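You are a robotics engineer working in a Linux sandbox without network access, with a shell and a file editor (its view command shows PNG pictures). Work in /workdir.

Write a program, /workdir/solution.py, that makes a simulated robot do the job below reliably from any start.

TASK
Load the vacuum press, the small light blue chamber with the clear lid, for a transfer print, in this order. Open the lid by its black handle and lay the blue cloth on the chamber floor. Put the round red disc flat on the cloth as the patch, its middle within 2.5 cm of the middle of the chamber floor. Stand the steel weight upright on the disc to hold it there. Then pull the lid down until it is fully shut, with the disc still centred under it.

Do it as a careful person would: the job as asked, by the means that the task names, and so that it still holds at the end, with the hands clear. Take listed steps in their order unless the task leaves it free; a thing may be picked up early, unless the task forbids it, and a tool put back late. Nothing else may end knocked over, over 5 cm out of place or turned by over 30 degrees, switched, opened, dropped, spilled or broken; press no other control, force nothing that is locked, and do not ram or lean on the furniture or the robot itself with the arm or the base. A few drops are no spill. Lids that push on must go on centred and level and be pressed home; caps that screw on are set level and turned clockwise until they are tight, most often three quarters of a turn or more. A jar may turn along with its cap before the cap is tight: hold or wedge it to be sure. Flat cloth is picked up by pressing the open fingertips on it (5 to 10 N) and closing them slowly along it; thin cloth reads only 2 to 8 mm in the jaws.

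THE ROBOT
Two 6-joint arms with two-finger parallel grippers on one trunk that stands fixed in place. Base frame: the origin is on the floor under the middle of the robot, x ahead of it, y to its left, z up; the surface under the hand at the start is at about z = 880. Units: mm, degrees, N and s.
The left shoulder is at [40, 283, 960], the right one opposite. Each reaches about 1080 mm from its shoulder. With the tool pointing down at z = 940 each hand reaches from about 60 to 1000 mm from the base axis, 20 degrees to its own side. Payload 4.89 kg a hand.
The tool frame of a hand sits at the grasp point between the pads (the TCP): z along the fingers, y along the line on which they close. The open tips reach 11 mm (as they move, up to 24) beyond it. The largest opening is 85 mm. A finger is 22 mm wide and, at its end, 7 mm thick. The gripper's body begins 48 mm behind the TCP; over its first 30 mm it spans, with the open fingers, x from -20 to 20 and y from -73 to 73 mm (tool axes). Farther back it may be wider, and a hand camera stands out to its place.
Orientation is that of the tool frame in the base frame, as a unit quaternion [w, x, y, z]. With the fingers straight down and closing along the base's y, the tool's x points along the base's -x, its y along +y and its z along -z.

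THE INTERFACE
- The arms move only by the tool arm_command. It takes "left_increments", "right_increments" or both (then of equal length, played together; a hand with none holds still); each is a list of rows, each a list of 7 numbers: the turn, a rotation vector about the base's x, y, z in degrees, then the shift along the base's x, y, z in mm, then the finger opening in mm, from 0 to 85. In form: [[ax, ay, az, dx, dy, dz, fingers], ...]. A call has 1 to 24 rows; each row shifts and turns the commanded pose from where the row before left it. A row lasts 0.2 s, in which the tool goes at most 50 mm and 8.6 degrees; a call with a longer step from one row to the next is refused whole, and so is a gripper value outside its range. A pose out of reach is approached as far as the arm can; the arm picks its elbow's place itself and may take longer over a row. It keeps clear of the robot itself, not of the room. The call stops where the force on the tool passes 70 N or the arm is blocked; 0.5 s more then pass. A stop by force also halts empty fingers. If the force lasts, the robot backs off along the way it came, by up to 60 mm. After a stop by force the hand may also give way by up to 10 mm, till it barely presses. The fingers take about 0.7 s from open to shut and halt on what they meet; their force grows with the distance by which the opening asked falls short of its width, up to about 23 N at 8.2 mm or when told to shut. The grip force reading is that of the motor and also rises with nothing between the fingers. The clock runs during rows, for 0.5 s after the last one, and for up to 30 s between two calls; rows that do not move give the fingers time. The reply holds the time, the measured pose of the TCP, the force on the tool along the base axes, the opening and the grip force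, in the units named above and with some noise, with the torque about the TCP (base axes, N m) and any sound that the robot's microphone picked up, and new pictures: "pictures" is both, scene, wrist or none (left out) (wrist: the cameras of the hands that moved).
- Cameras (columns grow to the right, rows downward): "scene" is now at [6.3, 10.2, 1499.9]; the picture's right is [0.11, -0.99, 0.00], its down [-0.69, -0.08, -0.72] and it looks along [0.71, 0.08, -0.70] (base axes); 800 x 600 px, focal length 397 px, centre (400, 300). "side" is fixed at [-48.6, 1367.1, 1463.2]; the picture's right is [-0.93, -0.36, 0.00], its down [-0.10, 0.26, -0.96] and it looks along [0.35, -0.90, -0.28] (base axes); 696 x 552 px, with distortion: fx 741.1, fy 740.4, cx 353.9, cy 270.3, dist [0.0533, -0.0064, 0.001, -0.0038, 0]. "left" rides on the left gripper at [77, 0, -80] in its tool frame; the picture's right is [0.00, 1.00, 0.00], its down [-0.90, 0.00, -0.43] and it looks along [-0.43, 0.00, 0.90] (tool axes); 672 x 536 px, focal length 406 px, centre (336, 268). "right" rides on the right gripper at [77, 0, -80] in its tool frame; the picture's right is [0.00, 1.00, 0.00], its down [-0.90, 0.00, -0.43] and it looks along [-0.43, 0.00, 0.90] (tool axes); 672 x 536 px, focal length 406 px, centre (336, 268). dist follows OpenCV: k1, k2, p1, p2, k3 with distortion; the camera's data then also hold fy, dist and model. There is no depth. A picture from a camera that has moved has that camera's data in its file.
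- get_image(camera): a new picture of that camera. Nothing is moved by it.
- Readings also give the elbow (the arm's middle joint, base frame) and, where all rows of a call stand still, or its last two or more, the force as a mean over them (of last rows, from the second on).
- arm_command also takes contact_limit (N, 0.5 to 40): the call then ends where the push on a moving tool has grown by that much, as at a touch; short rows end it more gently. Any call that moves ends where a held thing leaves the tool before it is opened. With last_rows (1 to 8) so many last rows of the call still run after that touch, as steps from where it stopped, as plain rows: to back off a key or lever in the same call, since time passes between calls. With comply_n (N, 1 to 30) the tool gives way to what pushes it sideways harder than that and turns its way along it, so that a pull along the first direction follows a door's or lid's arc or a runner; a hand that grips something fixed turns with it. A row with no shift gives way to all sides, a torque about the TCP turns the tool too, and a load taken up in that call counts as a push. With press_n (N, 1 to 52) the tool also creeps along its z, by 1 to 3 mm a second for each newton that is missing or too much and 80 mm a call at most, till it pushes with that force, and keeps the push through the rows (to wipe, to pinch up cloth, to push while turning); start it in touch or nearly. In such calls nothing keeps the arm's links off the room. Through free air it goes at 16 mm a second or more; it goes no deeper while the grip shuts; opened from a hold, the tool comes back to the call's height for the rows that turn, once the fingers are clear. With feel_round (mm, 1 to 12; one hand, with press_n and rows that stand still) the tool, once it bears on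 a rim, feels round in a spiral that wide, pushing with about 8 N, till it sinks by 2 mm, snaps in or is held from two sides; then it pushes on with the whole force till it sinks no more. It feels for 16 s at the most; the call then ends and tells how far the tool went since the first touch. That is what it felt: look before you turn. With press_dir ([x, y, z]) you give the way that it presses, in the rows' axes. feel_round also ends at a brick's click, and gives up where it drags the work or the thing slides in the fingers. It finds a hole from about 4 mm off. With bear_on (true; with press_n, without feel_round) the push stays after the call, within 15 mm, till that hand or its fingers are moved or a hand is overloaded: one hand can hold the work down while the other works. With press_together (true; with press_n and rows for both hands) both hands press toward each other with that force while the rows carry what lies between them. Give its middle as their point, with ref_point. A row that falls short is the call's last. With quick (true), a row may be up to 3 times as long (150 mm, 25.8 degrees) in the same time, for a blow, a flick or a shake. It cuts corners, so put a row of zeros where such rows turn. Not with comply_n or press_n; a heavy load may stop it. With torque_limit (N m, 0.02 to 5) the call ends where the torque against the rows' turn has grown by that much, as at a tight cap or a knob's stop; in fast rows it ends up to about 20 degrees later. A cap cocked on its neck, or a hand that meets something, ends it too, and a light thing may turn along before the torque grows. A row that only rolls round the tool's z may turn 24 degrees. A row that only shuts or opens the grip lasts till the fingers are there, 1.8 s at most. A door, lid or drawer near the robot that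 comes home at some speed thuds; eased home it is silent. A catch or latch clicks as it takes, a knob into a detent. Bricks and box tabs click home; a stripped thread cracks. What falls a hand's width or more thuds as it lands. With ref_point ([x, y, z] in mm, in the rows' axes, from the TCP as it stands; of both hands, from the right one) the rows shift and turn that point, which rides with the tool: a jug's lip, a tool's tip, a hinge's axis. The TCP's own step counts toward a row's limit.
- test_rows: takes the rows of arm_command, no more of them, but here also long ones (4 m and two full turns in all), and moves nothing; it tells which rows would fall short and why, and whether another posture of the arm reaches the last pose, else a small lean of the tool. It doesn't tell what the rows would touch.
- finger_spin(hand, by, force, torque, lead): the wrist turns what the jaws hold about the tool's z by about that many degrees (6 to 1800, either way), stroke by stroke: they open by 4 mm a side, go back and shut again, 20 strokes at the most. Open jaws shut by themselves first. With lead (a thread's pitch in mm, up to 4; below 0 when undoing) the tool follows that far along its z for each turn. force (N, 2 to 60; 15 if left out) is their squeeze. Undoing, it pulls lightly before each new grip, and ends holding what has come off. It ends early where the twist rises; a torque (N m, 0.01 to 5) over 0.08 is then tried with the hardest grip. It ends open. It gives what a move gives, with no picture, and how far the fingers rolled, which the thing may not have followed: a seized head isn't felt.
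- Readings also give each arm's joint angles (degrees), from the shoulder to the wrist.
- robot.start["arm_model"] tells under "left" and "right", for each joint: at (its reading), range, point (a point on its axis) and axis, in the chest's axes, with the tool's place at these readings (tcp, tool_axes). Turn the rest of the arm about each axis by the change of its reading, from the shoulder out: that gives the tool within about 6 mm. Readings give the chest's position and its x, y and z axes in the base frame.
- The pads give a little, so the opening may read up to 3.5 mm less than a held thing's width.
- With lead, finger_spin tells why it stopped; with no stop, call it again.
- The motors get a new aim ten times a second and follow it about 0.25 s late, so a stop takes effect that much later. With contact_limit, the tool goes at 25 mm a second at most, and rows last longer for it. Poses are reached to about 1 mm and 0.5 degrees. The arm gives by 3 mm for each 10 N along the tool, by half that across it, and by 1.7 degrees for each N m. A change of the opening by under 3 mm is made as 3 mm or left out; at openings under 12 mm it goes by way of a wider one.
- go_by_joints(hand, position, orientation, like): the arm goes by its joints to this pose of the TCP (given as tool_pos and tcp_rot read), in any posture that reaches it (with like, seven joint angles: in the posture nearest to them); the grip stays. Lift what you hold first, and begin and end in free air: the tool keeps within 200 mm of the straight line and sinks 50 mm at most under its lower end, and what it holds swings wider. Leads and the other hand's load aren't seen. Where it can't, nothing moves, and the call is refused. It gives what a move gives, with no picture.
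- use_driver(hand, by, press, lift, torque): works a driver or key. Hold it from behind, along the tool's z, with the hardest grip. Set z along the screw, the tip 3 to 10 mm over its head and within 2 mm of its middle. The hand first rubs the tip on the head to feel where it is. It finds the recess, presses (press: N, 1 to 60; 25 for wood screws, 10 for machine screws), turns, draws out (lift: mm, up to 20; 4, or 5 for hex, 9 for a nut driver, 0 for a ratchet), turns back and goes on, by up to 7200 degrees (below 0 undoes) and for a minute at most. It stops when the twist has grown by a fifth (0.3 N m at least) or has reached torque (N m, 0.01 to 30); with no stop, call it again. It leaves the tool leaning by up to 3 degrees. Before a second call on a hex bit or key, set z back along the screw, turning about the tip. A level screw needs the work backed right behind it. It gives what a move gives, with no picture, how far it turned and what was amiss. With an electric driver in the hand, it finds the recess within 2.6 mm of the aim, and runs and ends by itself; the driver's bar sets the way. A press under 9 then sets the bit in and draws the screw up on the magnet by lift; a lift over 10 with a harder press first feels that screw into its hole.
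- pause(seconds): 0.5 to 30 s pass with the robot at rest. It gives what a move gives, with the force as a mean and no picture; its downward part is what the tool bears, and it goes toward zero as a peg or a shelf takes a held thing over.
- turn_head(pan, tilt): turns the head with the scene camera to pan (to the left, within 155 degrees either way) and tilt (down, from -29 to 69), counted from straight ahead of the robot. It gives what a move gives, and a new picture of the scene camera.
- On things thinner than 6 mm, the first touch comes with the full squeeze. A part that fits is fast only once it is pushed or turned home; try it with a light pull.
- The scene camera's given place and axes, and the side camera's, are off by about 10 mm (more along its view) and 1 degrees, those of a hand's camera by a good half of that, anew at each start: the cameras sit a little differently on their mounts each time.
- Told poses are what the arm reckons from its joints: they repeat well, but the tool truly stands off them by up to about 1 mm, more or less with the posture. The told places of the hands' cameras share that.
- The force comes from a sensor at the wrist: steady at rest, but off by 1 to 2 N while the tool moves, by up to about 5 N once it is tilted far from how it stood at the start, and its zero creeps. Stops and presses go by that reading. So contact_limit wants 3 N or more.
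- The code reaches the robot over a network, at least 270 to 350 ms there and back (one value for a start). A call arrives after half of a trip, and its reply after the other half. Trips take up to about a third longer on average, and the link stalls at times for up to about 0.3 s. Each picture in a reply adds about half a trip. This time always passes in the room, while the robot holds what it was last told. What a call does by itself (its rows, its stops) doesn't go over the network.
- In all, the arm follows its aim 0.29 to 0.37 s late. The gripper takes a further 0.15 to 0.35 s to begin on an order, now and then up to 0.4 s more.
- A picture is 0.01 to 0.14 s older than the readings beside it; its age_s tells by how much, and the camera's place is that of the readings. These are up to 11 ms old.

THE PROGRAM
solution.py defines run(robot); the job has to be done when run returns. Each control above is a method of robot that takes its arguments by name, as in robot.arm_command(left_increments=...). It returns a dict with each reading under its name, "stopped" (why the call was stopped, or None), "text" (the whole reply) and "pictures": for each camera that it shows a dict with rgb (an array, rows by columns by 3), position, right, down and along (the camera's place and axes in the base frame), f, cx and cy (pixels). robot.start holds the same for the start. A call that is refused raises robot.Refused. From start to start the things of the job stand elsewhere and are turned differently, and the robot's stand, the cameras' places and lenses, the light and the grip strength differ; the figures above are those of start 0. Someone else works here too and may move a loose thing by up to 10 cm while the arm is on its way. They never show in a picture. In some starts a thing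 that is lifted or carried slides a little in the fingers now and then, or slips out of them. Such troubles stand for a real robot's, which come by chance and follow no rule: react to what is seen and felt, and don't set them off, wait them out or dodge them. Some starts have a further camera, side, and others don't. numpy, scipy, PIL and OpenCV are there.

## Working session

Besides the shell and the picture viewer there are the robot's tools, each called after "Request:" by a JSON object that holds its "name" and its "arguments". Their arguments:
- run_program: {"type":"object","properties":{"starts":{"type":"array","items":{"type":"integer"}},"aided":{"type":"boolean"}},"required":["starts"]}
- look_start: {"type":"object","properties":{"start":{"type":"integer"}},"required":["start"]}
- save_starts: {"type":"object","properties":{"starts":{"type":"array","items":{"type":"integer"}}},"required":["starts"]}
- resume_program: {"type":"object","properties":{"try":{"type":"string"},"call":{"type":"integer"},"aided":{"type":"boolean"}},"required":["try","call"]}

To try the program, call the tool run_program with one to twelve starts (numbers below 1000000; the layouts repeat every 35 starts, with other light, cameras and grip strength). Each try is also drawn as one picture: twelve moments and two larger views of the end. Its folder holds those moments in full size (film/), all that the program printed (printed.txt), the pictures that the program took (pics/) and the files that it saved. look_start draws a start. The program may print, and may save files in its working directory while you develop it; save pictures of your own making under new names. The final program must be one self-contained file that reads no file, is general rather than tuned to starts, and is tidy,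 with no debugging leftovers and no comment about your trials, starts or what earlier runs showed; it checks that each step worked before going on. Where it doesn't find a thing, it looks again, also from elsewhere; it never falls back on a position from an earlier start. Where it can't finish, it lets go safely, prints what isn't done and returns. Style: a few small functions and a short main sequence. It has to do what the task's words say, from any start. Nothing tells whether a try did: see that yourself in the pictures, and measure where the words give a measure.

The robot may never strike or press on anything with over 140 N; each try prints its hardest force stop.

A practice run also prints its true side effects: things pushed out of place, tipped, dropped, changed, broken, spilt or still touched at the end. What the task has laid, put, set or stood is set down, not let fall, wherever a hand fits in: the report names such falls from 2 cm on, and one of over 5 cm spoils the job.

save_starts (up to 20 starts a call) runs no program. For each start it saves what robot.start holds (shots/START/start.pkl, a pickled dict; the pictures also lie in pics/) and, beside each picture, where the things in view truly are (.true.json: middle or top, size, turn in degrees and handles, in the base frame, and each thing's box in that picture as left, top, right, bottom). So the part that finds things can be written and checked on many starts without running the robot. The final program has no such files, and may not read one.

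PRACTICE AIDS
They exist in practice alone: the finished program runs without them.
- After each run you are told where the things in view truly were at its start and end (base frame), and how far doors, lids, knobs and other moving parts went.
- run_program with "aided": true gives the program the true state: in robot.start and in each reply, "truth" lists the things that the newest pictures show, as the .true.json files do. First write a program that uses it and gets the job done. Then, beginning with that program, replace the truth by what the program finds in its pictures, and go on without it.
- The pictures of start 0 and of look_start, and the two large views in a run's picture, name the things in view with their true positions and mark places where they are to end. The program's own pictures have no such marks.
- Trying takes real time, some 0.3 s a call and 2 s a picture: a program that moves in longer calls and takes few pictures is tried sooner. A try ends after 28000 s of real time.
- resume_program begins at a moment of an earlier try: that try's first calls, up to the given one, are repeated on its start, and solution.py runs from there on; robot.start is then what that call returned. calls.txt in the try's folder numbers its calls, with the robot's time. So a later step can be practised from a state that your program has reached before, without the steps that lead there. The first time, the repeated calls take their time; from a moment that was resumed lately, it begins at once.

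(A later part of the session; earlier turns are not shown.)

Request:
{"name": "run_program", "arguments": {"starts": [105,106,107,108,109,112,113,117,118,119,120,121]}}

```text
start 105: the program ran to its end; ended at 394 s after 149 calls; force stops 0; side effects: none; picture: runs/033_start105/film.png
truly, at the start (base frame, mm): vacuum chamber lid middle [566.0, 157.0, 975.0], turned to -0.0 degrees (shut 0.0, open 100.0); lens cloth middle [337.0, 162.0, 881.0], its own corners [[444.0, 65.0, 884.0], [436.0, 263.0, 881.0], [237.0, 255.0, 881.0], [246.0, 59.0, 882.0]], 100% lying open; vacuum chamber floor top [568.0, 157.0, 900.0], turned -90.0 degrees; metal disc middle [280.0, -370.0, 884.0], turned -128.0 degrees; test weight middle [418.0, 548.0, 908.0], turned -151.0 degrees; vent valve middle [568.0, -30.0, 1072.0], turned to 0.0 degrees (shut 0.0, open 90.0); curing oven door middle [461.0, -370.0, 1032.0], turned to 0.0 degrees (shut 0.0, open 115.0); vacuum pump switch middle [437.0, -30.0, 925.0], turned to 0.0 degrees (shut 0.0, open 90.0)
truly, at the end (base frame, mm): vacuum chamber lid middle [566.0, 157.0, 975.0], turned to -0.0 degrees (shut 0.0, open 100.0); lens cloth middle [594.0, 150.0, 905.0], its own corners [[492.0, 73.0, 901.0], [509.0, 247.0, 911.0], [636.0, 242.0, 904.0], [623.0, 68.0, 937.0]], 73% lying open; vacuum chamber floor top [568.0, 157.0, 900.0], turned -90.0 degrees; metal disc middle [566.0, 157.0, 904.0], turned -135.0 degrees; test weight middle [567.0, 156.0, 936.0], turned -173.0 degrees; curing oven door middle [461.0, -370.0, 1032.0], turned to 0.0 degrees (shut 0.0, open 115.0); vent valve middle [568.0, -30.0, 1072.0], turned to 0.0 degrees (shut 0.0, open 90.0); oven temperature dial middle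 [437.0, -570.0, 1050.0], turned to 0.0 degrees (shut 0.0, open 120.0); torque arm middle [518.0, 599.0, 986.0], turned to -0.0 degrees (shut 0.0, open 25.0); vacuum pump switch middle [437.0, -30.0, 925.0], turned to 0.0 degrees (shut 0.0, open 90.0); metal disc middle [730.0, 481.0, 1482.0], turned -120.0 degrees
truly, parts that move: vacuum chamber lid turns from 0 (shut) to 100 (open) degrees: -0 at the start, -0 to 82.8 on the way, -0 at the end; vent valve turns from 0 (shut) to 90 (open) degrees: 0 at the start, 0 to 0 on the way, 0 at the end; curing oven door turns from 0 (shut) to 115 (open) degrees: 0 at the start, 0 to 0 on the way, 0 at the end; vacuum pump switch turns from 0 (shut) to 90 (open) degrees: 0 at the start, 0 to 0 on the way, 0 at the end; torque arm turns from 0 (shut) to 25 (open) degrees: -0 at the start, -0 to -0 on the way, -0 at the end; oven temperature dial turns from 0 (shut) to 120 (open) degrees: 0 at the start, 0 to 0 on the way, 0 at the end; torque checker zero button slides from 0 (shut) to 4 (open) mm: -0 at the start, -0 to -0 on the way, -0 at the end; torque checker power switch turns from 0 (shut) to 90 (open) degrees: -0 at the start, -0 to -0 on the way, -0 at the end
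stand_weight: stopped in row 13 (left hand): the held thing left the tool; the commanded pose is now the measured one
stand_weight: stopped in row 12 (left hand): the held thing left the tool; the commanded pose is now the measured one
The press is loaded and shut.

start 106: the program ran to its end; ended at 345 s after 130 calls; force stops 0; side effects: none; picture: runs/033_start106/film.png
truly, at the start (base frame, mm): vacuum chamber lid middle [566.0, 207.0, 975.0], turned to -0.0 degrees (shut 0.0, open 100.0); lens cloth middle [337.0, 212.0, 881.0], its own corners [[444.0, 115.0, 884.0], [436.0, 313.0, 881.0], [237.0, 305.0, 881.0], [246.0, 109.0, 882.0]], 100% lying open; vacuum chamber floor top [568.0, 207.0, 900.0], turned -90.0 degrees; metal disc middle [355.0, -112.0, 884.0], turned 165.0 degrees; test weight middle [252.0, 655.0, 908.0], turned 61.0 degrees; vent valve middle [568.0, 20.0, 1072.0], turned to 0.0 degrees (shut 0.0, open 90.0); vacuum pump switch middle [437.0, 20.0, 925.0], turned to 0.0 degrees (shut 0.0, open 90.0); curing oven door middle [461.0, -320.0, 1032.0], turned to 0.0 degrees (shut 0.0, open 115.0)
truly, at the end (base frame, mm): vacuum chamber lid middle [566.0, 207.0, 975.0], turned to -0.0 degrees (shut 0.0, open 100.0); lens cloth middle [593.0, 207.0, 905.0], its own corners [[485.0, 122.0, 901.0], [516.0, 297.0, 929.0], [639.0, 291.0, 905.0], [639.0, 118.0, 939.0]], 74% lying open; vacuum chamber floor top [568.0, 207.0, 900.0], turned -90.0 degrees; metal disc middle [568.0, 206.0, 905.0], turned 171.0 degrees; test weight middle [568.0, 206.0, 937.0], turned 74.0 degrees; curing oven door middle [461.0, -320.0, 1032.0], turned to 0.0 degrees (shut 0.0, open 115.0); vent valve middle [568.0, 20.0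, 1072.0], turned to 0.0 degrees (shut 0.0, open 90.0); oven temperature dial middle [437.0, -520.0, 1050.0], turned to 0.0 degrees (shut 0.0, open 120.0); torque arm middle [518.0, 649.0, 986.0], turned to -0.0 degrees (shut 0.0, open 25.0); vacuum pump switch middle [437.0, 20.0, 925.0], turned to 0.0 degrees (shut 0.0, open 90.0)
truly, parts that move: vacuum chamber lid turns from 0 (shut) to 100 (open) degrees: -0 at the start, -0 to 83.5 on the way, -0 at the end; vent valve turns from 0 (shut) to 90 (open) degrees: 0 at the start, 0 to 0 on the way, 0 at the end; vacuum pump switch turns from 0 (shut) to 90 (open) degrees: 0 at the start, 0 to 0 on the way, 0 at the end; curing oven door turns from 0 (shut) to 115 (open) degrees: 0 at the start, 0 to 0 on the way, 0 at the end; torque arm turns from 0 (shut) to 25 (open) degrees: -0 at the start, -0 to -0 on the way, -0 at the end; oven temperature dial turns from 0 (shut) to 120 (open) degrees: 0 at the start, 0 to 0 on the way, 0 at the end; torque checker zero button slides from 0 (shut) to 4 (open) mm: -0 at the start, -0 to -0 on the way, -0 at the end; torque checker power switch turns from 0 (shut) to 90 (open) degrees: -0 at the start, -0 to -0 on the way, -0 at the end
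lay_disc: stopped in row 16 (right hand): the held thing left the tool; the commanded pose is now the measured one
stand_weight: stopped in row 9 (left hand): the held thing left the tool; the commanded pose is now the measured one
The press is loaded and shut.

start 107: the program ran to its end; ended at 492 s after 197 calls; force stops 0; side effects: none; picture: runs/033_start107/film.png
truly, at the start (base frame, mm): vacuum chamber lid middle [566.0, 157.0, 975.0], turned to -0.0 degrees (shut 0.0, open 100.0); lens cloth middle [337.0, 162.0, 881.0], its own corners [[444.0, 65.0, 884.0], [436.0, 263.0, 881.0], [237.0, 255.0, 881.0], [246.0, 59.0, 882.0]], 100% lying open; vacuum chamber floor top [568.0, 157.0, 900.0], turned -90.0 degrees; metal disc middle [359.0, -164.0, 884.0], turned -153.0 degrees; test weight middle [255.0, 368.0, 908.0], turned -174.0 degrees; vent valve middle [568.0, -30.0, 1072.0], turned to 0.0 degrees (shut 0.0, open 90.0); vacuum pump switch middle [437.0, -30.0, 925.0], turned to 0.0 degrees (shut 0.0, open 90.0); curing oven door middle [461.0, -370.0, 1032.0], turned to 0.0 degrees (shut 0.0, open 115.0)
truly, at the end (base frame, mm): vacuum chamber lid middle [661.0, 157.0, 1095.0], turned to 83.5 degrees (shut 0.0, open 100.0); lens cloth middle [596.0, 152.0, 905.0], its own corners [[492.0, 72.0, 901.0], [513.0, 247.0, 917.0], [643.0, 242.0, 905.0], [618.0, 68.0, 934.0]], 72% lying open; vacuum chamber floor top [568.0, 157.0, 900.0], turned -90.0 degrees; metal disc middle [567.0, 157.0, 905.0], turned -153.0 degrees; test weight middle [255.0, 368.0, 908.0], turned -174.0 degrees; curing oven door middle [461.0, -370.0, 1032.0], turned to 0.0 degrees (shut 0.0, open 115.0); vent valve middle [568.0, -30.0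, 1072.0], turned to 0.0 degrees (shut 0.0, open 90.0); torque arm middle [518.0, 599.0, 986.0], turned to -0.0 degrees (shut 0.0, open 25.0); oven temperature dial middle [437.0, -570.0, 1050.0], turned to 0.0 degrees (shut 0.0, open 120.0); vacuum pump switch middle [437.0, -30.0, 925.0], turned to 0.0 degrees (shut 0.0, open 90.0)
truly, parts that move: vacuum chamber lid turns from 0 (shut) to 100 (open) degrees: -0 at the start, -0 to 83.5 on the way, 83.5 at the end; vent valve turns from 0 (shut) to 90 (open) degrees: 0 at the start, 0 to 0 on the way, 0 at the end; vacuum pump switch turns from 0 (shut) to 90 (open) degrees: 0 at the start, 0 to 0 on the way, 0 at the end; curing oven door turns from 0 (shut) to 115 (open) degrees: 0 at the start, 0 to 0 on the way, 0 at the end; torque arm turns from 0 (shut) to 25 (open) degrees: -0 at the start, -0 to -0 on the way, -0 at the end; oven temperature dial turns from 0 (shut) to 120 (open) degrees: 0 at the start, 0 to 0 on the way, 0 at the end; torque checker zero button slides from 0 (shut) to 4 (open) mm: -0 at the start, -0 to -0 on the way, -0 at the end; torque checker power switch turns from 0 (shut) to 90 (open) degrees: -0 at the start, -0 to -0 on the way, -0 at the end
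lay_disc: the disc has been moved
stand_weight: the left hand fell short
stand_weight: the left hand fell short
stand_weight: the left hand fell short
stand_weight: the left hand fell short
stand_weight: the left hand fell short
stand_weight: the left hand fell short
stand_weight: the left hand fell short
stand_weight: the left hand fell short
stand_weight: the left hand fell short
stand_weight: the left hand fell short
Not done: stand_weight, shut_lid, check_stack, clear_hands

start 108: the program ran to its end; ended at 393 s after 152 calls; force stops 0; side effects: disc raw was dropped, not set down; metal disc was let fall 8 cm into its place; picture: runs/033_start108/film.png
truly, at the start (base frame, mm): vacuum chamber lid middle [616.0, 207.0, 975.0], turned to -0.0 degrees (shut 0.0, open 100.0); lens cloth middle [387.0, 212.0, 881.0], its own corners [[494.0, 115.0, 884.0], [486.0, 313.0, 881.0], [287.0, 305.0, 881.0], [296.0, 109.0, 882.0]], 100% lying open; vacuum chamber floor top [618.0, 207.0, 900.0], turned -90.0 degrees; metal disc middle [313.0, -5.0, 884.0], turned 79.0 degrees; test weight middle [516.0, 369.0, 908.0], turned 126.0 degrees; vent valve middle [618.0, 20.0, 1072.0], turned to 0.0 degrees (shut 0.0, open 90.0); vacuum pump switch middle [487.0, 20.0, 925.0], turned to 0.0 degrees (shut 0.0, open 90.0); curing oven door middle [511.0, -320.0, 1032.0], turned to 0.0 degrees (shut 0.0, open 115.0)
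truly, at the end (base frame, mm): vacuum chamber lid middle [616.0, 207.0, 975.0], turned to -0.0 degrees (shut 0.0, open 100.0); lens cloth middle [648.0, 198.0, 905.0], its own corners [[545.0, 119.0, 905.0], [564.0, 297.0, 907.0], [690.0, 288.0, 904.0], [677.0, 119.0, 937.0]], 71% lying open; vacuum chamber floor top [618.0, 207.0, 900.0], turned -90.0 degrees; metal disc middle [621.0, 209.0, 905.0], turned 81.0 degrees; test weight middle [621.0, 211.0, 937.0], turned 129.0 degrees; curing oven door middle [511.0, -320.0, 1032.0], turned to 0.0 degrees (shut 0.0, open 115.0); vent valve middle [618.0, 20.0, 1072.0], turned to 0.0 degrees (shut 0.0, open 90.0); torque arm middle [568.0, 649.0, 986.0], turned to -0.0 degrees (shut 0.0, open 25.0); oven temperature dial middle [487.0, -520.0, 1050.0], turned to 0.0 degrees (shut 0.0, open 120.0); vacuum pump switch middle [487.0, 20.0, 925.0], turned to 0.0 degrees (shut 0.0, open 90.0)
truly, parts that move: vacuum chamber lid turns from 0 (shut) to 100 (open) degrees: -0 at the start, -0 to 84.4 on the way, -0 at the end; vent valve turns from 0 (shut) to 90 (open) degrees: 0 at the start, 0 to 0 on the way, 0 at the end; vacuum pump switch turns from 0 (shut) to 90 (open) degrees: 0 at the start, 0 to 0 on the way, 0 at the end; curing oven door turns from 0 (shut) to 115 (open) degrees: 0 at the start, 0 to 0 on the way, 0 at the end; torque arm turns from 0 (shut) to 25 (open) degrees: -0 at the start, -0 to -0 on the way, -0 at the end; oven temperature dial turns from 0 (shut) to 120 (open) degrees: 0 at the start, 0 to 0 on the way, 0 at the end; torque checker zero button slides from 0 (shut) to 4 (open) mm: -0 at the start, -0 to -0 on the way, -0 at the end; torque checker power switch turns from 0 (shut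) to 90 (open) degrees: -0 at the start, -0 to -0 on the way, -0 at the end
lay_disc: stopped in row 20 (right hand): the held thing left the tool; the commanded pose is now the measured one
stand_weight: the weight has been moved
The press is loaded and shut.

start 109: the program ran to its end; ended at 340 s after 127 calls; force stops 0; side effects: none; picture: runs/033_start109/film.png
truly, at the start (base frame, mm): vacuum chamber lid middle [666.0, 158.0, 975.0], turned to -0.0 degrees (shut 0.0, open 100.0); lens cloth middle [437.0, 162.0, 881.0], its own corners [[544.0, 66.0, 884.0], [536.0, 263.0, 881.0], [337.0, 255.0, 881.0], [346.0, 59.0, 882.0]], 100% lying open; vacuum chamber floor top [668.0, 158.0, 900.0], turned -90.0 degrees; metal disc middle [563.0, -135.0, 884.0], turned 11.0 degrees; test weight middle [558.0, 577.0, 908.0], turned 80.0 degrees; vent valve middle [668.0, -30.0, 1072.0], turned to 0.0 degrees (shut 0.0, open 90.0); vacuum pump switch middle [537.0, -30.0, 925.0], turned to 0.0 degrees (shut 0.0, open 90.0); curing oven door middle [562.0, -370.0, 1032.0], turned to 0.0 degrees (shut 0.0, open 115.0)
truly, at the end (base frame, mm): vacuum chamber lid middle [666.0, 158.0, 975.0], turned to -0.0 degrees (shut 0.0, open 100.0); lens cloth middle [697.0, 150.0, 906.0], its own corners [[593.0, 69.0, 903.0], [607.0, 247.0, 904.0], [745.0, 237.0, 903.0], [727.0, 71.0, 931.0]], 75% lying open; vacuum chamber floor top [668.0, 158.0, 900.0], turned -90.0 degrees; metal disc middle [667.0, 159.0, 904.0], turned 9.0 degrees; test weight middle [668.0, 159.0, 936.0], turned 81.0 degrees; curing oven door middle [562.0, -370.0, 1032.0], turned to 0.0 degrees (shut 0.0, open 115.0); vent valve middle [668.0, -30.0, 1072.0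], turned to 0.0 degrees (shut 0.0, open 90.0); oven temperature dial middle [537.0, -570.0, 1050.0], turned to 0.0 degrees (shut 0.0, open 120.0); torque arm middle [618.0, 600.0, 986.0], turned to -0.0 degrees (shut 0.0, open 25.0); vacuum pump switch middle [537.0, -30.0, 925.0], turned to 0.0 degrees (shut 0.0, open 90.0)
truly, parts that move: vacuum chamber lid turns from 0 (shut) to 100 (open) degrees: -0 at the start, -0 to 84.3 on the way, -0 at the end; vent valve turns from 0 (shut) to 90 (open) degrees: 0 at the start, 0 to 0 on the way, 0 at the end; vacuum pump switch turns from 0 (shut) to 90 (open) degrees: 0 at the start, 0 to 0 on the way, 0 at the end; curing oven door turns from 0 (shut) to 115 (open) degrees: 0 at the start, 0 to 0 on the way, 0 at the end; torque arm turns from 0 (shut) to 25 (open) degrees: -0 at the start, -0 to -0 on the way, -0 at the end; oven temperature dial turns from 0 (shut) to 120 (open) degrees: 0 at the start, 0 to 0 on the way, 0 at the end; torque checker zero button slides from 0 (shut) to 4 (open) mm: -0 at the start, -0 to -0 on the way, -0 at the end; torque checker power switch turns from 0 (shut) to 90 (open) degrees: -0 at the start, -0 to -0 on the way, -0 at the end
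The press is loaded and shut.

start 112: the program ran to its end; ended at 315 s after 115 calls; force stops 0; side effects: none; picture: runs/033_start112/film.png
truly, at the start (base frame, mm): vacuum chamber lid middle [616.0, 157.0, 975.0], turned to -0.0 degrees (shut 0.0, open 100.0); lens cloth middle [387.0, 162.0, 881.0], its own corners [[494.0, 65.0, 884.0], [486.0, 263.0, 881.0], [287.0, 255.0, 881.0], [296.0, 59.0, 882.0]], 100% lying open; vacuum chamber floor top [618.0, 157.0, 900.0], turned -90.0 degrees; metal disc middle [364.0, -71.0, 884.0], turned 137.0 degrees; test weight middle [490.0, 395.0, 908.0], turned -144.0 degrees; vent valve middle [618.0, -30.0, 1072.0], turned to 0.0 degrees (shut 0.0, open 90.0); vacuum pump switch middle [487.0, -30.0, 925.0], turned to 0.0 degrees (shut 0.0, open 90.0); curing oven door middle [511.0, -370.0, 1032.0], turned to 0.0 degrees (shut 0.0, open 115.0)
truly, at the end (base frame, mm): vacuum chamber lid middle [616.0, 157.0, 975.0], turned to -0.0 degrees (shut 0.0, open 100.0); lens cloth middle [646.0, 150.0, 905.0], its own corners [[545.0, 69.0, 903.0], [559.0, 247.0, 902.0], [694.0, 241.0, 905.0], [672.0, 69.0, 935.0]], 73% lying open; vacuum chamber floor top [618.0, 157.0, 900.0], turned -90.0 degrees; metal disc middle [617.0, 158.0, 904.0], turned 136.0 degrees; test weight middle [616.0, 157.0, 936.0], turned -144.0 degrees; curing oven door middle [511.0, -370.0, 1032.0], turned to 0.0 degrees (shut 0.0, open 115.0); vent valve middle [618.0, -30.0, 1072.0], turned to 0.0 degrees (shut 0.0, open 90.0); oven temperature dial middle [487.0, -570.0, 1050.0], turned to 0.0 degrees (shut 0.0, open 120.0); torque arm middle [568.0, 599.0, 986.0], turned to -0.0 degrees (shut 0.0, open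 25.0); vacuum pump switch middle [487.0, -30.0, 925.0], turned to 0.0 degrees (shut 0.0, open 90.0)
truly, parts that move: vacuum chamber lid turns from 0 (shut) to 100 (open) degrees: -0 at the start, -0 to 83.5 on the way, -0 at the end; vent valve turns from 0 (shut) to 90 (open) degrees: 0 at the start, 0 to 0 on the way, 0 at the end; vacuum pump switch turns from 0 (shut) to 90 (open) degrees: 0 at the start, 0 to 0 on the way, 0 at the end; curing oven door turns from 0 (shut) to 115 (open) degrees: 0 at the start, 0 to 0 on the way, 0 at the end; torque arm turns from 0 (shut) to 25 (open) degrees: -0 at the start, -0 to -0 on the way, -0 at the end; oven temperature dial turns from 0 (shut) to 120 (open) degrees: 0 at the start, 0 to 0 on the way, 0 at the end; torque checker zero button slides from 0 (shut) to 4 (open) mm: -0 at the start, -0 to -0 on the way, -0 at the end; torque checker power switch turns from 0 (shut) to 90 (open) degrees: -0 at the start, -0 to -0 on the way, -0 at the end
The press is loaded and shut.

start 113: the program ran to its end; ended at 289 s after 102 calls; force stops 0; side effects: none; picture: runs/033_start113/film.png
truly, at the start (base frame, mm): vacuum chamber lid middle [566.0, 158.0, 975.0], turned to -0.0 degrees (shut 0.0, open 100.0); lens cloth middle [337.0, 162.0, 881.0], its own corners [[444.0, 66.0, 884.0], [436.0, 263.0, 881.0], [237.0, 255.0, 881.0], [246.0, 59.0, 882.0]], 100% lying open; vacuum chamber floor top [568.0, 158.0, 900.0], turned -90.0 degrees; metal disc middle [298.0, -174.0, 884.0], turned 104.0 degrees; test weight middle [255.0, 558.0, 908.0], turned -85.0 degrees; vent valve middle [568.0, -30.0, 1072.0], turned to 0.0 degrees (shut 0.0, open 90.0); vacuum pump switch middle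 [437.0, -30.0, 925.0], turned to 0.0 degrees (shut 0.0, open 90.0); curing oven door middle [462.0, -370.0, 1032.0], turned to 0.0 degrees (shut 0.0, open 115.0)
truly, at the end (base frame, mm): vacuum chamber lid middle [566.0, 158.0, 975.0], turned to -0.0 degrees (shut 0.0, open 100.0); lens cloth middle [596.0, 151.0, 905.0], its own corners [[495.0, 68.0, 909.0], [506.0, 247.0, 902.0], [645.0, 238.0, 902.0], [621.0, 69.0, 930.0]], 74% lying open; vacuum chamber floor top [568.0, 158.0, 900.0], turned -90.0 degrees; metal disc middle [569.0, 158.0, 905.0], turned 100.0 degrees; test weight middle [569.0, 157.0, 937.0], turned -84.0 degrees; curing oven door middle [462.0, -370.0, 1032.0], turned to 0.0 degrees (shut 0.0, open 115.0); vent valve middle [568.0, -30.0, 1072.0], turned to 0.0 degrees (shut 0.0, open 90.0); torque arm middle [518.0, 599.0, 986.0], turned to -0.0 degrees (shut 0.0, open 25.0); oven temperature dial middle [437.0, -570.0, 1050.0], turned to 0.0 degrees (shut 0.0, open 120.0); vacuum pump switch middle [437.0, -30.0, 925.0], turned to 0.0 degrees (shut 0.0, open 90.0)
truly, parts that move: vacuum chamber lid turns from 0 (shut) to 100 (open) degrees: -0 at the start, -0 to 84.1 on the way, -0 at the end; vent valve turns from 0 (shut) to 90 (open) degrees: 0 at the start, 0 to 0 on the way, 0 at the end; vacuum pump switch turns from 0 (shut) to 90 (open) degrees: 0 at the start, 0 to 0 on the way, 0 at the end; curing oven door turns from 0 (shut) to 115 (open) degrees: 0 at the start, 0 to 0 on the way, 0 at the end; torque arm turns from 0 (shut) to 25 (open) degrees: -0 at the start, -0 to -0 on the way, -0 at the end; oven temperature dial turns from 0 (shut) to 120 (open) degrees: 0 at the start, 0 to 0 on the way, 0 at the end;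 torque checker zero button slides from 0 (shut) to 4 (open) mm: -0 at the start, -0 to -0 on the way, -0 at the end; torque checker power switch turns from 0 (shut) to 90 (open) degrees: -0 at the start, -0 to -0 on the way, -0 at the end
The press is loaded and shut.

start 117: the program ran to its end; ended at 315 s after 119 calls; force stops 0; side effects: none; picture: runs/033_start117/film.png
truly, at the start (base frame, mm): vacuum chamber lid middle [566.0, 157.0, 975.0], turned to -0.0 degrees (shut 0.0, open 100.0); lens cloth middle [337.0, 162.0, 881.0], its own corners [[444.0, 65.0, 884.0], [436.0, 263.0, 881.0], [237.0, 255.0, 881.0], [246.0, 59.0, 882.0]], 100% lying open; vacuum chamber floor top [568.0, 157.0, 900.0], turned -90.0 degrees; metal disc middle [341.0, -118.0, 884.0], turned 115.0 degrees; test weight middle [259.0, 559.0, 908.0], turned 135.0 degrees; vent valve middle [568.0, -30.0, 1072.0], turned to 0.0 degrees (shut 0.0, open 90.0); vacuum pump switch middle [437.0, -30.0, 925.0], turned to 0.0 degrees (shut 0.0, open 90.0); curing oven door middle [461.0, -370.0, 1032.0], turned to 0.0 degrees (shut 0.0, open 115.0)
truly, at the end (base frame, mm): vacuum chamber lid middle [566.0, 157.0, 975.0], turned to -0.0 degrees (shut 0.0, open 100.0); lens cloth middle [596.0, 152.0, 905.0], its own corners [[497.0, 72.0, 901.0], [506.0, 247.0, 902.0], [643.0, 244.0, 908.0], [621.0, 68.0, 931.0]], 73% lying open; vacuum chamber floor top [568.0, 157.0, 900.0], turned -90.0 degrees; metal disc middle [568.0, 158.0, 904.0], turned 117.0 degrees; test weight middle [570.0, 159.0, 936.0], turned 136.0 degrees; curing oven door middle [461.0, -370.0, 1032.0], turned to 0.0 degrees (shut 0.0, open 115.0); vent valve middle [568.0,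 -30.0, 1072.0], turned to 0.0 degrees (shut 0.0, open 90.0); oven temperature dial middle [437.0, -570.0, 1050.0], turned to 0.0 degrees (shut 0.0, open 120.0); torque arm middle [518.0, 599.0, 986.0], turned to -0.0 degrees (shut 0.0, open 25.0); vacuum pump switch middle [437.0, -30.0, 925.0], turned to 0.0 degrees (shut 0.0, open 90.0)
truly, parts that move: vacuum chamber lid turns from 0 (shut) to 100 (open) degrees: -0 at the start, -0 to 83.9 on the way, -0 at the end; vent valve turns from 0 (shut) to 90 (open) degrees: 0 at the start, 0 to 0 on the way, 0 at the end; vacuum pump switch turns from 0 (shut) to 90 (open) degrees: 0 at the start, 0 to 0 on the way, 0 at the end; curing oven door turns from 0 (shut) to 115 (open) degrees: 0 at the start, 0 to 0 on the way, 0 at the end; torque arm turns from 0 (shut) to 25 (open) degrees: -0 at the start, -0 to -0 on the way, -0 at the end; oven temperature dial turns from 0 (shut) to 120 (open) degrees: 0 at the start, 0 to 0 on the way, 0 at the end; torque checker zero button slides from 0 (shut) to 4 (open) mm: -0 at the start, -0 to -0 on the way, -0 at the end; torque checker power switch turns from 0 (shut) to 90 (open) degrees: -0 at the start, -0 to -0 on the way, -0 at the end
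stand_weight: stopped in row 12 (left hand): the held thing left the tool; the commanded pose is now the measured one
The press is loaded and shut.

start 118: the program ran to its end; ended at 308 s after 113 calls; force stops 0; side effects: none; picture: runs/033_start118/film.png
truly, at the start (base frame, mm): vacuum chamber lid middle [666.0, 157.0, 975.0], turned to -0.0 degrees (shut 0.0, open 100.0); lens cloth middle [437.0, 162.0, 881.0], its own corners [[544.0, 65.0, 884.0], [536.0, 263.0, 881.0], [337.0, 255.0, 881.0], [346.0, 59.0, 882.0]], 100% lying open; vacuum chamber floor top [668.0, 157.0, 900.0], turned -90.0 degrees; metal disc middle [373.0, -247.0, 884.0], turned -57.0 degrees; test weight middle [445.0, 611.0, 908.0], turned -131.0 degrees; vent valve middle [668.0, -30.0, 1072.0], turned to 0.0 degrees (shut 0.0, open 90.0); curing oven door middle [561.0, -370.0, 1032.0], turned to 0.0 degrees (shut 0.0, open 115.0)
truly, at the end (base frame, mm): vacuum chamber lid middle [666.0, 157.0, 975.0], turned to -0.0 degrees (shut 0.0, open 100.0); lens cloth middle [696.0, 153.0, 905.0], its own corners [[594.0, 71.0, 901.0], [615.0, 247.0, 919.0], [733.0, 243.0, 909.0], [723.0, 68.0, 934.0]], 71% lying open; vacuum chamber floor top [668.0, 157.0, 900.0], turned -90.0 degrees; metal disc middle [669.0, 158.0, 905.0], turned -62.0 degrees; test weight middle [666.0, 156.0, 937.0], turned -131.0 degrees; curing oven door middle [561.0, -370.0, 1032.0], turned to 0.0 degrees (shut 0.0, open 115.0); vent valve middle [668.0, -30.0, 1072.0], turned to 0.0 degrees (shut 0.0, open 90.0); oven temperature dial middle [537.0, -570.0, 1050.0], turned to 0.0 degrees (shut 0.0, open 120.0); torque arm middle [618.0, 599.0, 986.0], turned to -0.0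 degrees (shut 0.0, open 25.0); vacuum pump switch middle [537.0, -30.0, 925.0], turned to 0.0 degrees (shut 0.0, open 90.0)
truly, parts that move: vacuum chamber lid turns from 0 (shut) to 100 (open) degrees: -0 at the start, -0 to 84.3 on the way, -0 at the end; vent valve turns from 0 (shut) to 90 (open) degrees: 0 at the start, 0 to 0 on the way, 0 at the end; curing oven door turns from 0 (shut) to 115 (open) degrees: 0 at the start, 0 to 0 on the way, 0 at the end; torque arm turns from 0 (shut) to 25 (open) degrees: -0 at the start, -0 to -0 on the way, -0 at the end; vacuum pump switch turns from 0 (shut) to 90 (open) degrees: 0 at the start, 0 to 0 on the way, 0 at the end; oven temperature dial turns from 0 (shut) to 120 (open) degrees: 0 at the start, 0 to 0 on the way, 0 at the end; torque checker zero button slides from 0 (shut) to 4 (open) mm: -0 at the start, -0 to -0 on the way, -0 at the end; torque checker power switch turns from 0 (shut) to 90 (open) degrees: -0 at the start, -0 to -0 on the way, -0 at the end
lay_disc: the disc has been moved
The press is loaded and shut.

start 119: the program ran to its end; ended at 314 s after 127 calls; force stops 0; side effects: none; picture: runs/033_start119/film.png
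truly, at the start (base frame, mm): vacuum chamber lid middle [566.0, 157.0, 975.0], turned to -0.0 degrees (shut 0.0, open 100.0); lens cloth middle [337.0, 162.0, 881.0], its own corners [[444.0, 65.0, 884.0], [436.0, 263.0, 881.0], [237.0, 255.0, 881.0], [246.0, 59.0, 882.0]], 100% lying open; vacuum chamber floor top [568.0, 157.0, 900.0], turned -90.0 degrees; metal disc middle [343.0, -204.0, 884.0], turned -77.0 degrees; test weight middle [319.0, 301.0, 908.0], turned 58.0 degrees; curing oven door middle [461.0, -370.0, 1032.0], turned to 0.0 degrees (shut 0.0, open 115.0); vent valve middle [568.0, -30.0, 1072.0], turned to 0.0 degrees (shut 0.0, open 90.0); oven temperature dial middle [437.0, -570.0, 1050.0], turned to 0.0 degrees (shut 0.0, open 120.0); resin a carton middle [791.0, -294.0, 1515.0], turned -89.0 degrees; vacuum pump switch middle [437.0, -30.0, 925.0], turned to 0.0 degrees (shut 0.0, open 90.0); curing oven power switch middle [437.0, -570.0, 950.0], turned to 0.0 degrees (shut 0.0, open 90.0); resin a carton middle [785.0, -439.0, 1515.0], turned -93.0 degrees
truly, at the end (base frame, mm): vacuum chamber lid middle [566.0, 157.0, 975.0], turned to -0.0 degrees (shut 0.0, open 100.0); lens cloth middle [598.0, 150.0, 905.0], its own corners [[497.0, 68.0, 906.0], [509.0, 247.0, 902.0], [644.0, 243.0, 905.0], [628.0, 69.0, 933.0]], 73% lying open; vacuum chamber floor top [568.0, 157.0, 900.0], turned -90.0 degrees; metal disc middle [573.0, 157.0, 904.0], turned -81.0 degrees; test weight middle [574.0, 155.0, 936.0], turned 61.0 degrees; curing oven door middle [461.0, -370.0, 1032.0], turned to 0.0 degrees (shut 0.0, open 115.0); vent valve middle [568.0, -30.0, 1072.0], turned to 0.0 degrees (shut 0.0, open 90.0); oven temperature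 dial middle [437.0, -570.0, 1050.0], turned to 0.0 degrees (shut 0.0, open 120.0); torque arm middle [518.0, 599.0, 986.0], turned to -0.0 degrees (shut 0.0, open 25.0); vacuum pump switch middle [437.0, -30.0, 925.0], turned to 0.0 degrees (shut 0.0, open 90.0)
truly, parts that move: vacuum chamber lid turns from 0 (shut) to 100 (open) degrees: -0 at the start, -0 to 85.1 on the way, -0 at the end; curing oven door turns from 0 (shut) to 115 (open) degrees: 0 at the start, 0 to 0 on the way, 0 at the end; vent valve turns from 0 (shut) to 90 (open) degrees: 0 at the start, 0 to 0 on the way, 0 at the end; oven temperature dial turns from 0 (shut) to 120 (open) degrees: 0 at the start, 0 to 0 on the way, 0 at the end; vacuum pump switch turns from 0 (shut) to 90 (open) degrees: 0 at the start, 0 to 0 on the way, 0 at the end; curing oven power switch turns from 0 (shut) to 90 (open) degrees: 0 at the start, 0 to 0 on the way, 0 at the end; torque arm turns from 0 (shut) to 25 (open) degrees: -0 at the start, -0 to -0 on the way, -0 at the end; torque checker zero button slides from 0 (shut) to 4 (open) mm: -0 at the start, -0 to -0 on the way, -0 at the end
lay_disc: stopped in row 5 (right hand): the held thing left the tool; the commanded pose is now the measured one
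lay_disc: stopped in row 4 (right hand): the held thing left the tool; the commanded pose is now the measured one
The press is loaded and shut.

start 120: the program ran to its end; ended at 288 s after 100 calls; force stops 0; side effects: none; picture: runs/033_start120/film.png
truly, at the start (base frame, mm): vacuum chamber lid middle [566.0, 108.0, 975.0], turned to -0.0 degrees (shut 0.0, open 100.0); lens cloth middle [337.0, 112.0, 881.0], its own corners [[444.0, 15.0, 884.0], [436.0, 213.0, 881.0], [237.0, 205.0, 881.0], [246.0, 9.0, 882.0]], 100% lying open; vacuum chamber floor top [568.0, 108.0, 900.0], turned -90.0 degrees; metal disc middle [282.0, -17.0, 884.0], turned 58.0 degrees; test weight middle [375.0, 370.0, 908.0], turned -75.0 degrees; vent valve middle [568.0, -80.0, 1072.0], turned to 0.0 degrees (shut 0.0, open 90.0); vacuum pump switch middle [437.0, -80.0, 925.0], turned to 0.0 degrees (shut 0.0, open 90.0); curing oven door middle [461.0, -420.0, 1032.0], turned to 0.0 degrees (shut 0.0, open 115.0)
truly, at the end (base frame, mm): vacuum chamber lid middle [566.0, 108.0, 975.0], turned to -0.0 degrees (shut 0.0, open 100.0); lens cloth middle [596.0, 106.0, 906.0], its own corners [[504.0, 18.0, 903.0], [502.0, 197.0, 902.0], [635.0, 193.0, 911.0], [635.0, 18.0, 916.0]], 71% lying open; vacuum chamber floor top [568.0, 108.0, 900.0], turned -90.0 degrees; metal disc middle [565.0, 109.0, 905.0], turned 60.0 degrees; test weight middle [568.0, 109.0, 937.0], turned -77.0 degrees; curing oven door middle [461.0, -420.0, 1032.0], turned to 0.0 degrees (shut 0.0, open 115.0); vent valve middle [568.0, -80.0, 1072.0], turned to 0.0 degrees (shut 0.0, open 90.0); torque arm middle [518.0, 549.0, 986.0], turned to -0.0 degrees (shut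 0.0, open 25.0); vacuum pump switch middle [437.0, -80.0, 925.0], turned to 0.0 degrees (shut 0.0, open 90.0)
truly, parts that move: vacuum chamber lid turns from 0 (shut) to 100 (open) degrees: -0 at the start, -0 to 83.9 on the way, -0 at the end; vent valve turns from 0 (shut) to 90 (open) degrees: 0 at the start, 0 to 0 on the way, 0 at the end; vacuum pump switch turns from 0 (shut) to 90 (open) degrees: 0 at the start, 0 to 0 on the way, 0 at the end; curing oven door turns from 0 (shut) to 115 (open) degrees: 0 at the start, 0 to 0 on the way, 0 at the end; torque arm turns from 0 (shut) to 25 (open) degrees: -0 at the start, -0 to -0 on the way, -0 at the end; torque checker zero button slides from 0 (shut) to 4 (open) mm: -0 at the start, -0 to -0 on the way, -0 at the end; torque checker power switch turns from 0 (shut) to 90 (open) degrees: -0 at the start, -0 to -0 on the way, -0 at the end; weights drawer slides from 0 (shut) to 382 (open) mm: 0 at the start, 0 to 0 on the way, 0 at the end
The press is loaded and shut.

start 121: the program ran to its end; ended at 277 s after 101 calls; force stops 0; side effects: none; picture: runs/033_start121/film.png
truly, at the start (base frame, mm): vacuum chamber lid middle [616.0, 108.0, 975.0], turned to -0.0 degrees (shut 0.0, open 100.0); lens cloth middle [387.0, 112.0, 881.0], its own corners [[494.0, 15.0, 884.0], [486.0, 213.0, 881.0], [287.0, 205.0, 881.0], [296.0, 9.0, 882.0]], 100% lying open; vacuum chamber floor top [618.0, 108.0, 900.0], turned -90.0 degrees; metal disc middle [322.0, -79.0, 884.0], turned -33.0 degrees; test weight middle [462.0, 331.0, 908.0], turned 28.0 degrees; vent valve middle [618.0, -80.0, 1072.0], turned to 0.0 degrees (shut 0.0, open 90.0); vacuum pump switch middle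 [487.0, -80.0, 925.0], turned to 0.0 degrees (shut 0.0, open 90.0)
truly, at the end (base frame, mm): vacuum chamber lid middle [616.0, 108.0, 975.0], turned to -0.0 degrees (shut 0.0, open 100.0); lens cloth middle [649.0, 110.0, 905.0], its own corners [[547.0, 20.0, 901.0], [568.0, 197.0, 926.0], [684.0, 193.0, 908.0], [686.0, 18.0, 922.0]], 72% lying open; vacuum chamber floor top [618.0, 108.0, 900.0], turned -90.0 degrees; metal disc middle [614.0, 109.0, 904.0], turned -29.0 degrees; test weight middle [616.0, 110.0, 936.0], turned 27.0 degrees; curing oven door middle [511.0, -420.0, 1032.0], turned to 0.0 degrees (shut 0.0, open 115.0); vent valve middle [618.0, -80.0, 1072.0], turned to 0.0 degrees (shut 0.0, open 90.0); oven temperature dial middle [487.0, -620.0, 1050.0], turned to 0.0 degrees (shut 0.0, open 120.0); torque arm middle [568.0, 549.0, 986.0], turned to -0.0 degrees (shut 0.0, open 25.0); vacuum pump switch middle [487.0, -80.0, 925.0], turned to 0.0 degrees (shut 0.0, open 90.0)
truly, parts that move: vacuum chamber lid turns from 0 (shut) to 100 (open) degrees: -0 at the start, -0 to 83.6 on the way, -0 at the end; vent valve turns from 0 (shut) to 90 (open) degrees: 0 at the start, 0 to 0 on the way, 0 at the end; vacuum pump switch turns from 0 (shut) to 90 (open) degrees: 0 at the start, 0 to 0 on the way, 0 at the end; torque arm turns from 0 (shut) to 25 (open) degrees: -0 at the start, -0 to -0 on the way, -0 at the end; curing oven door turns from 0 (shut) to 115 (open) degrees: 0 at the start, 0 to 0 on the way, 0 at the end; torque checker zero button slides from 0 (shut) to 4 (open) mm: -0 at the start, -0 to -0 on the way, -0 at the end; torque checker power switch turns from 0 (shut) to 90 (open) degrees: -0 at the start, -0 to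 -0 on the way, -0 at the end; oven temperature dial turns from 0 (shut) to 120 (open) degrees: 0 at the start, 0 to 0 on the way, 0 at the end
The press is loaded and shut.
```

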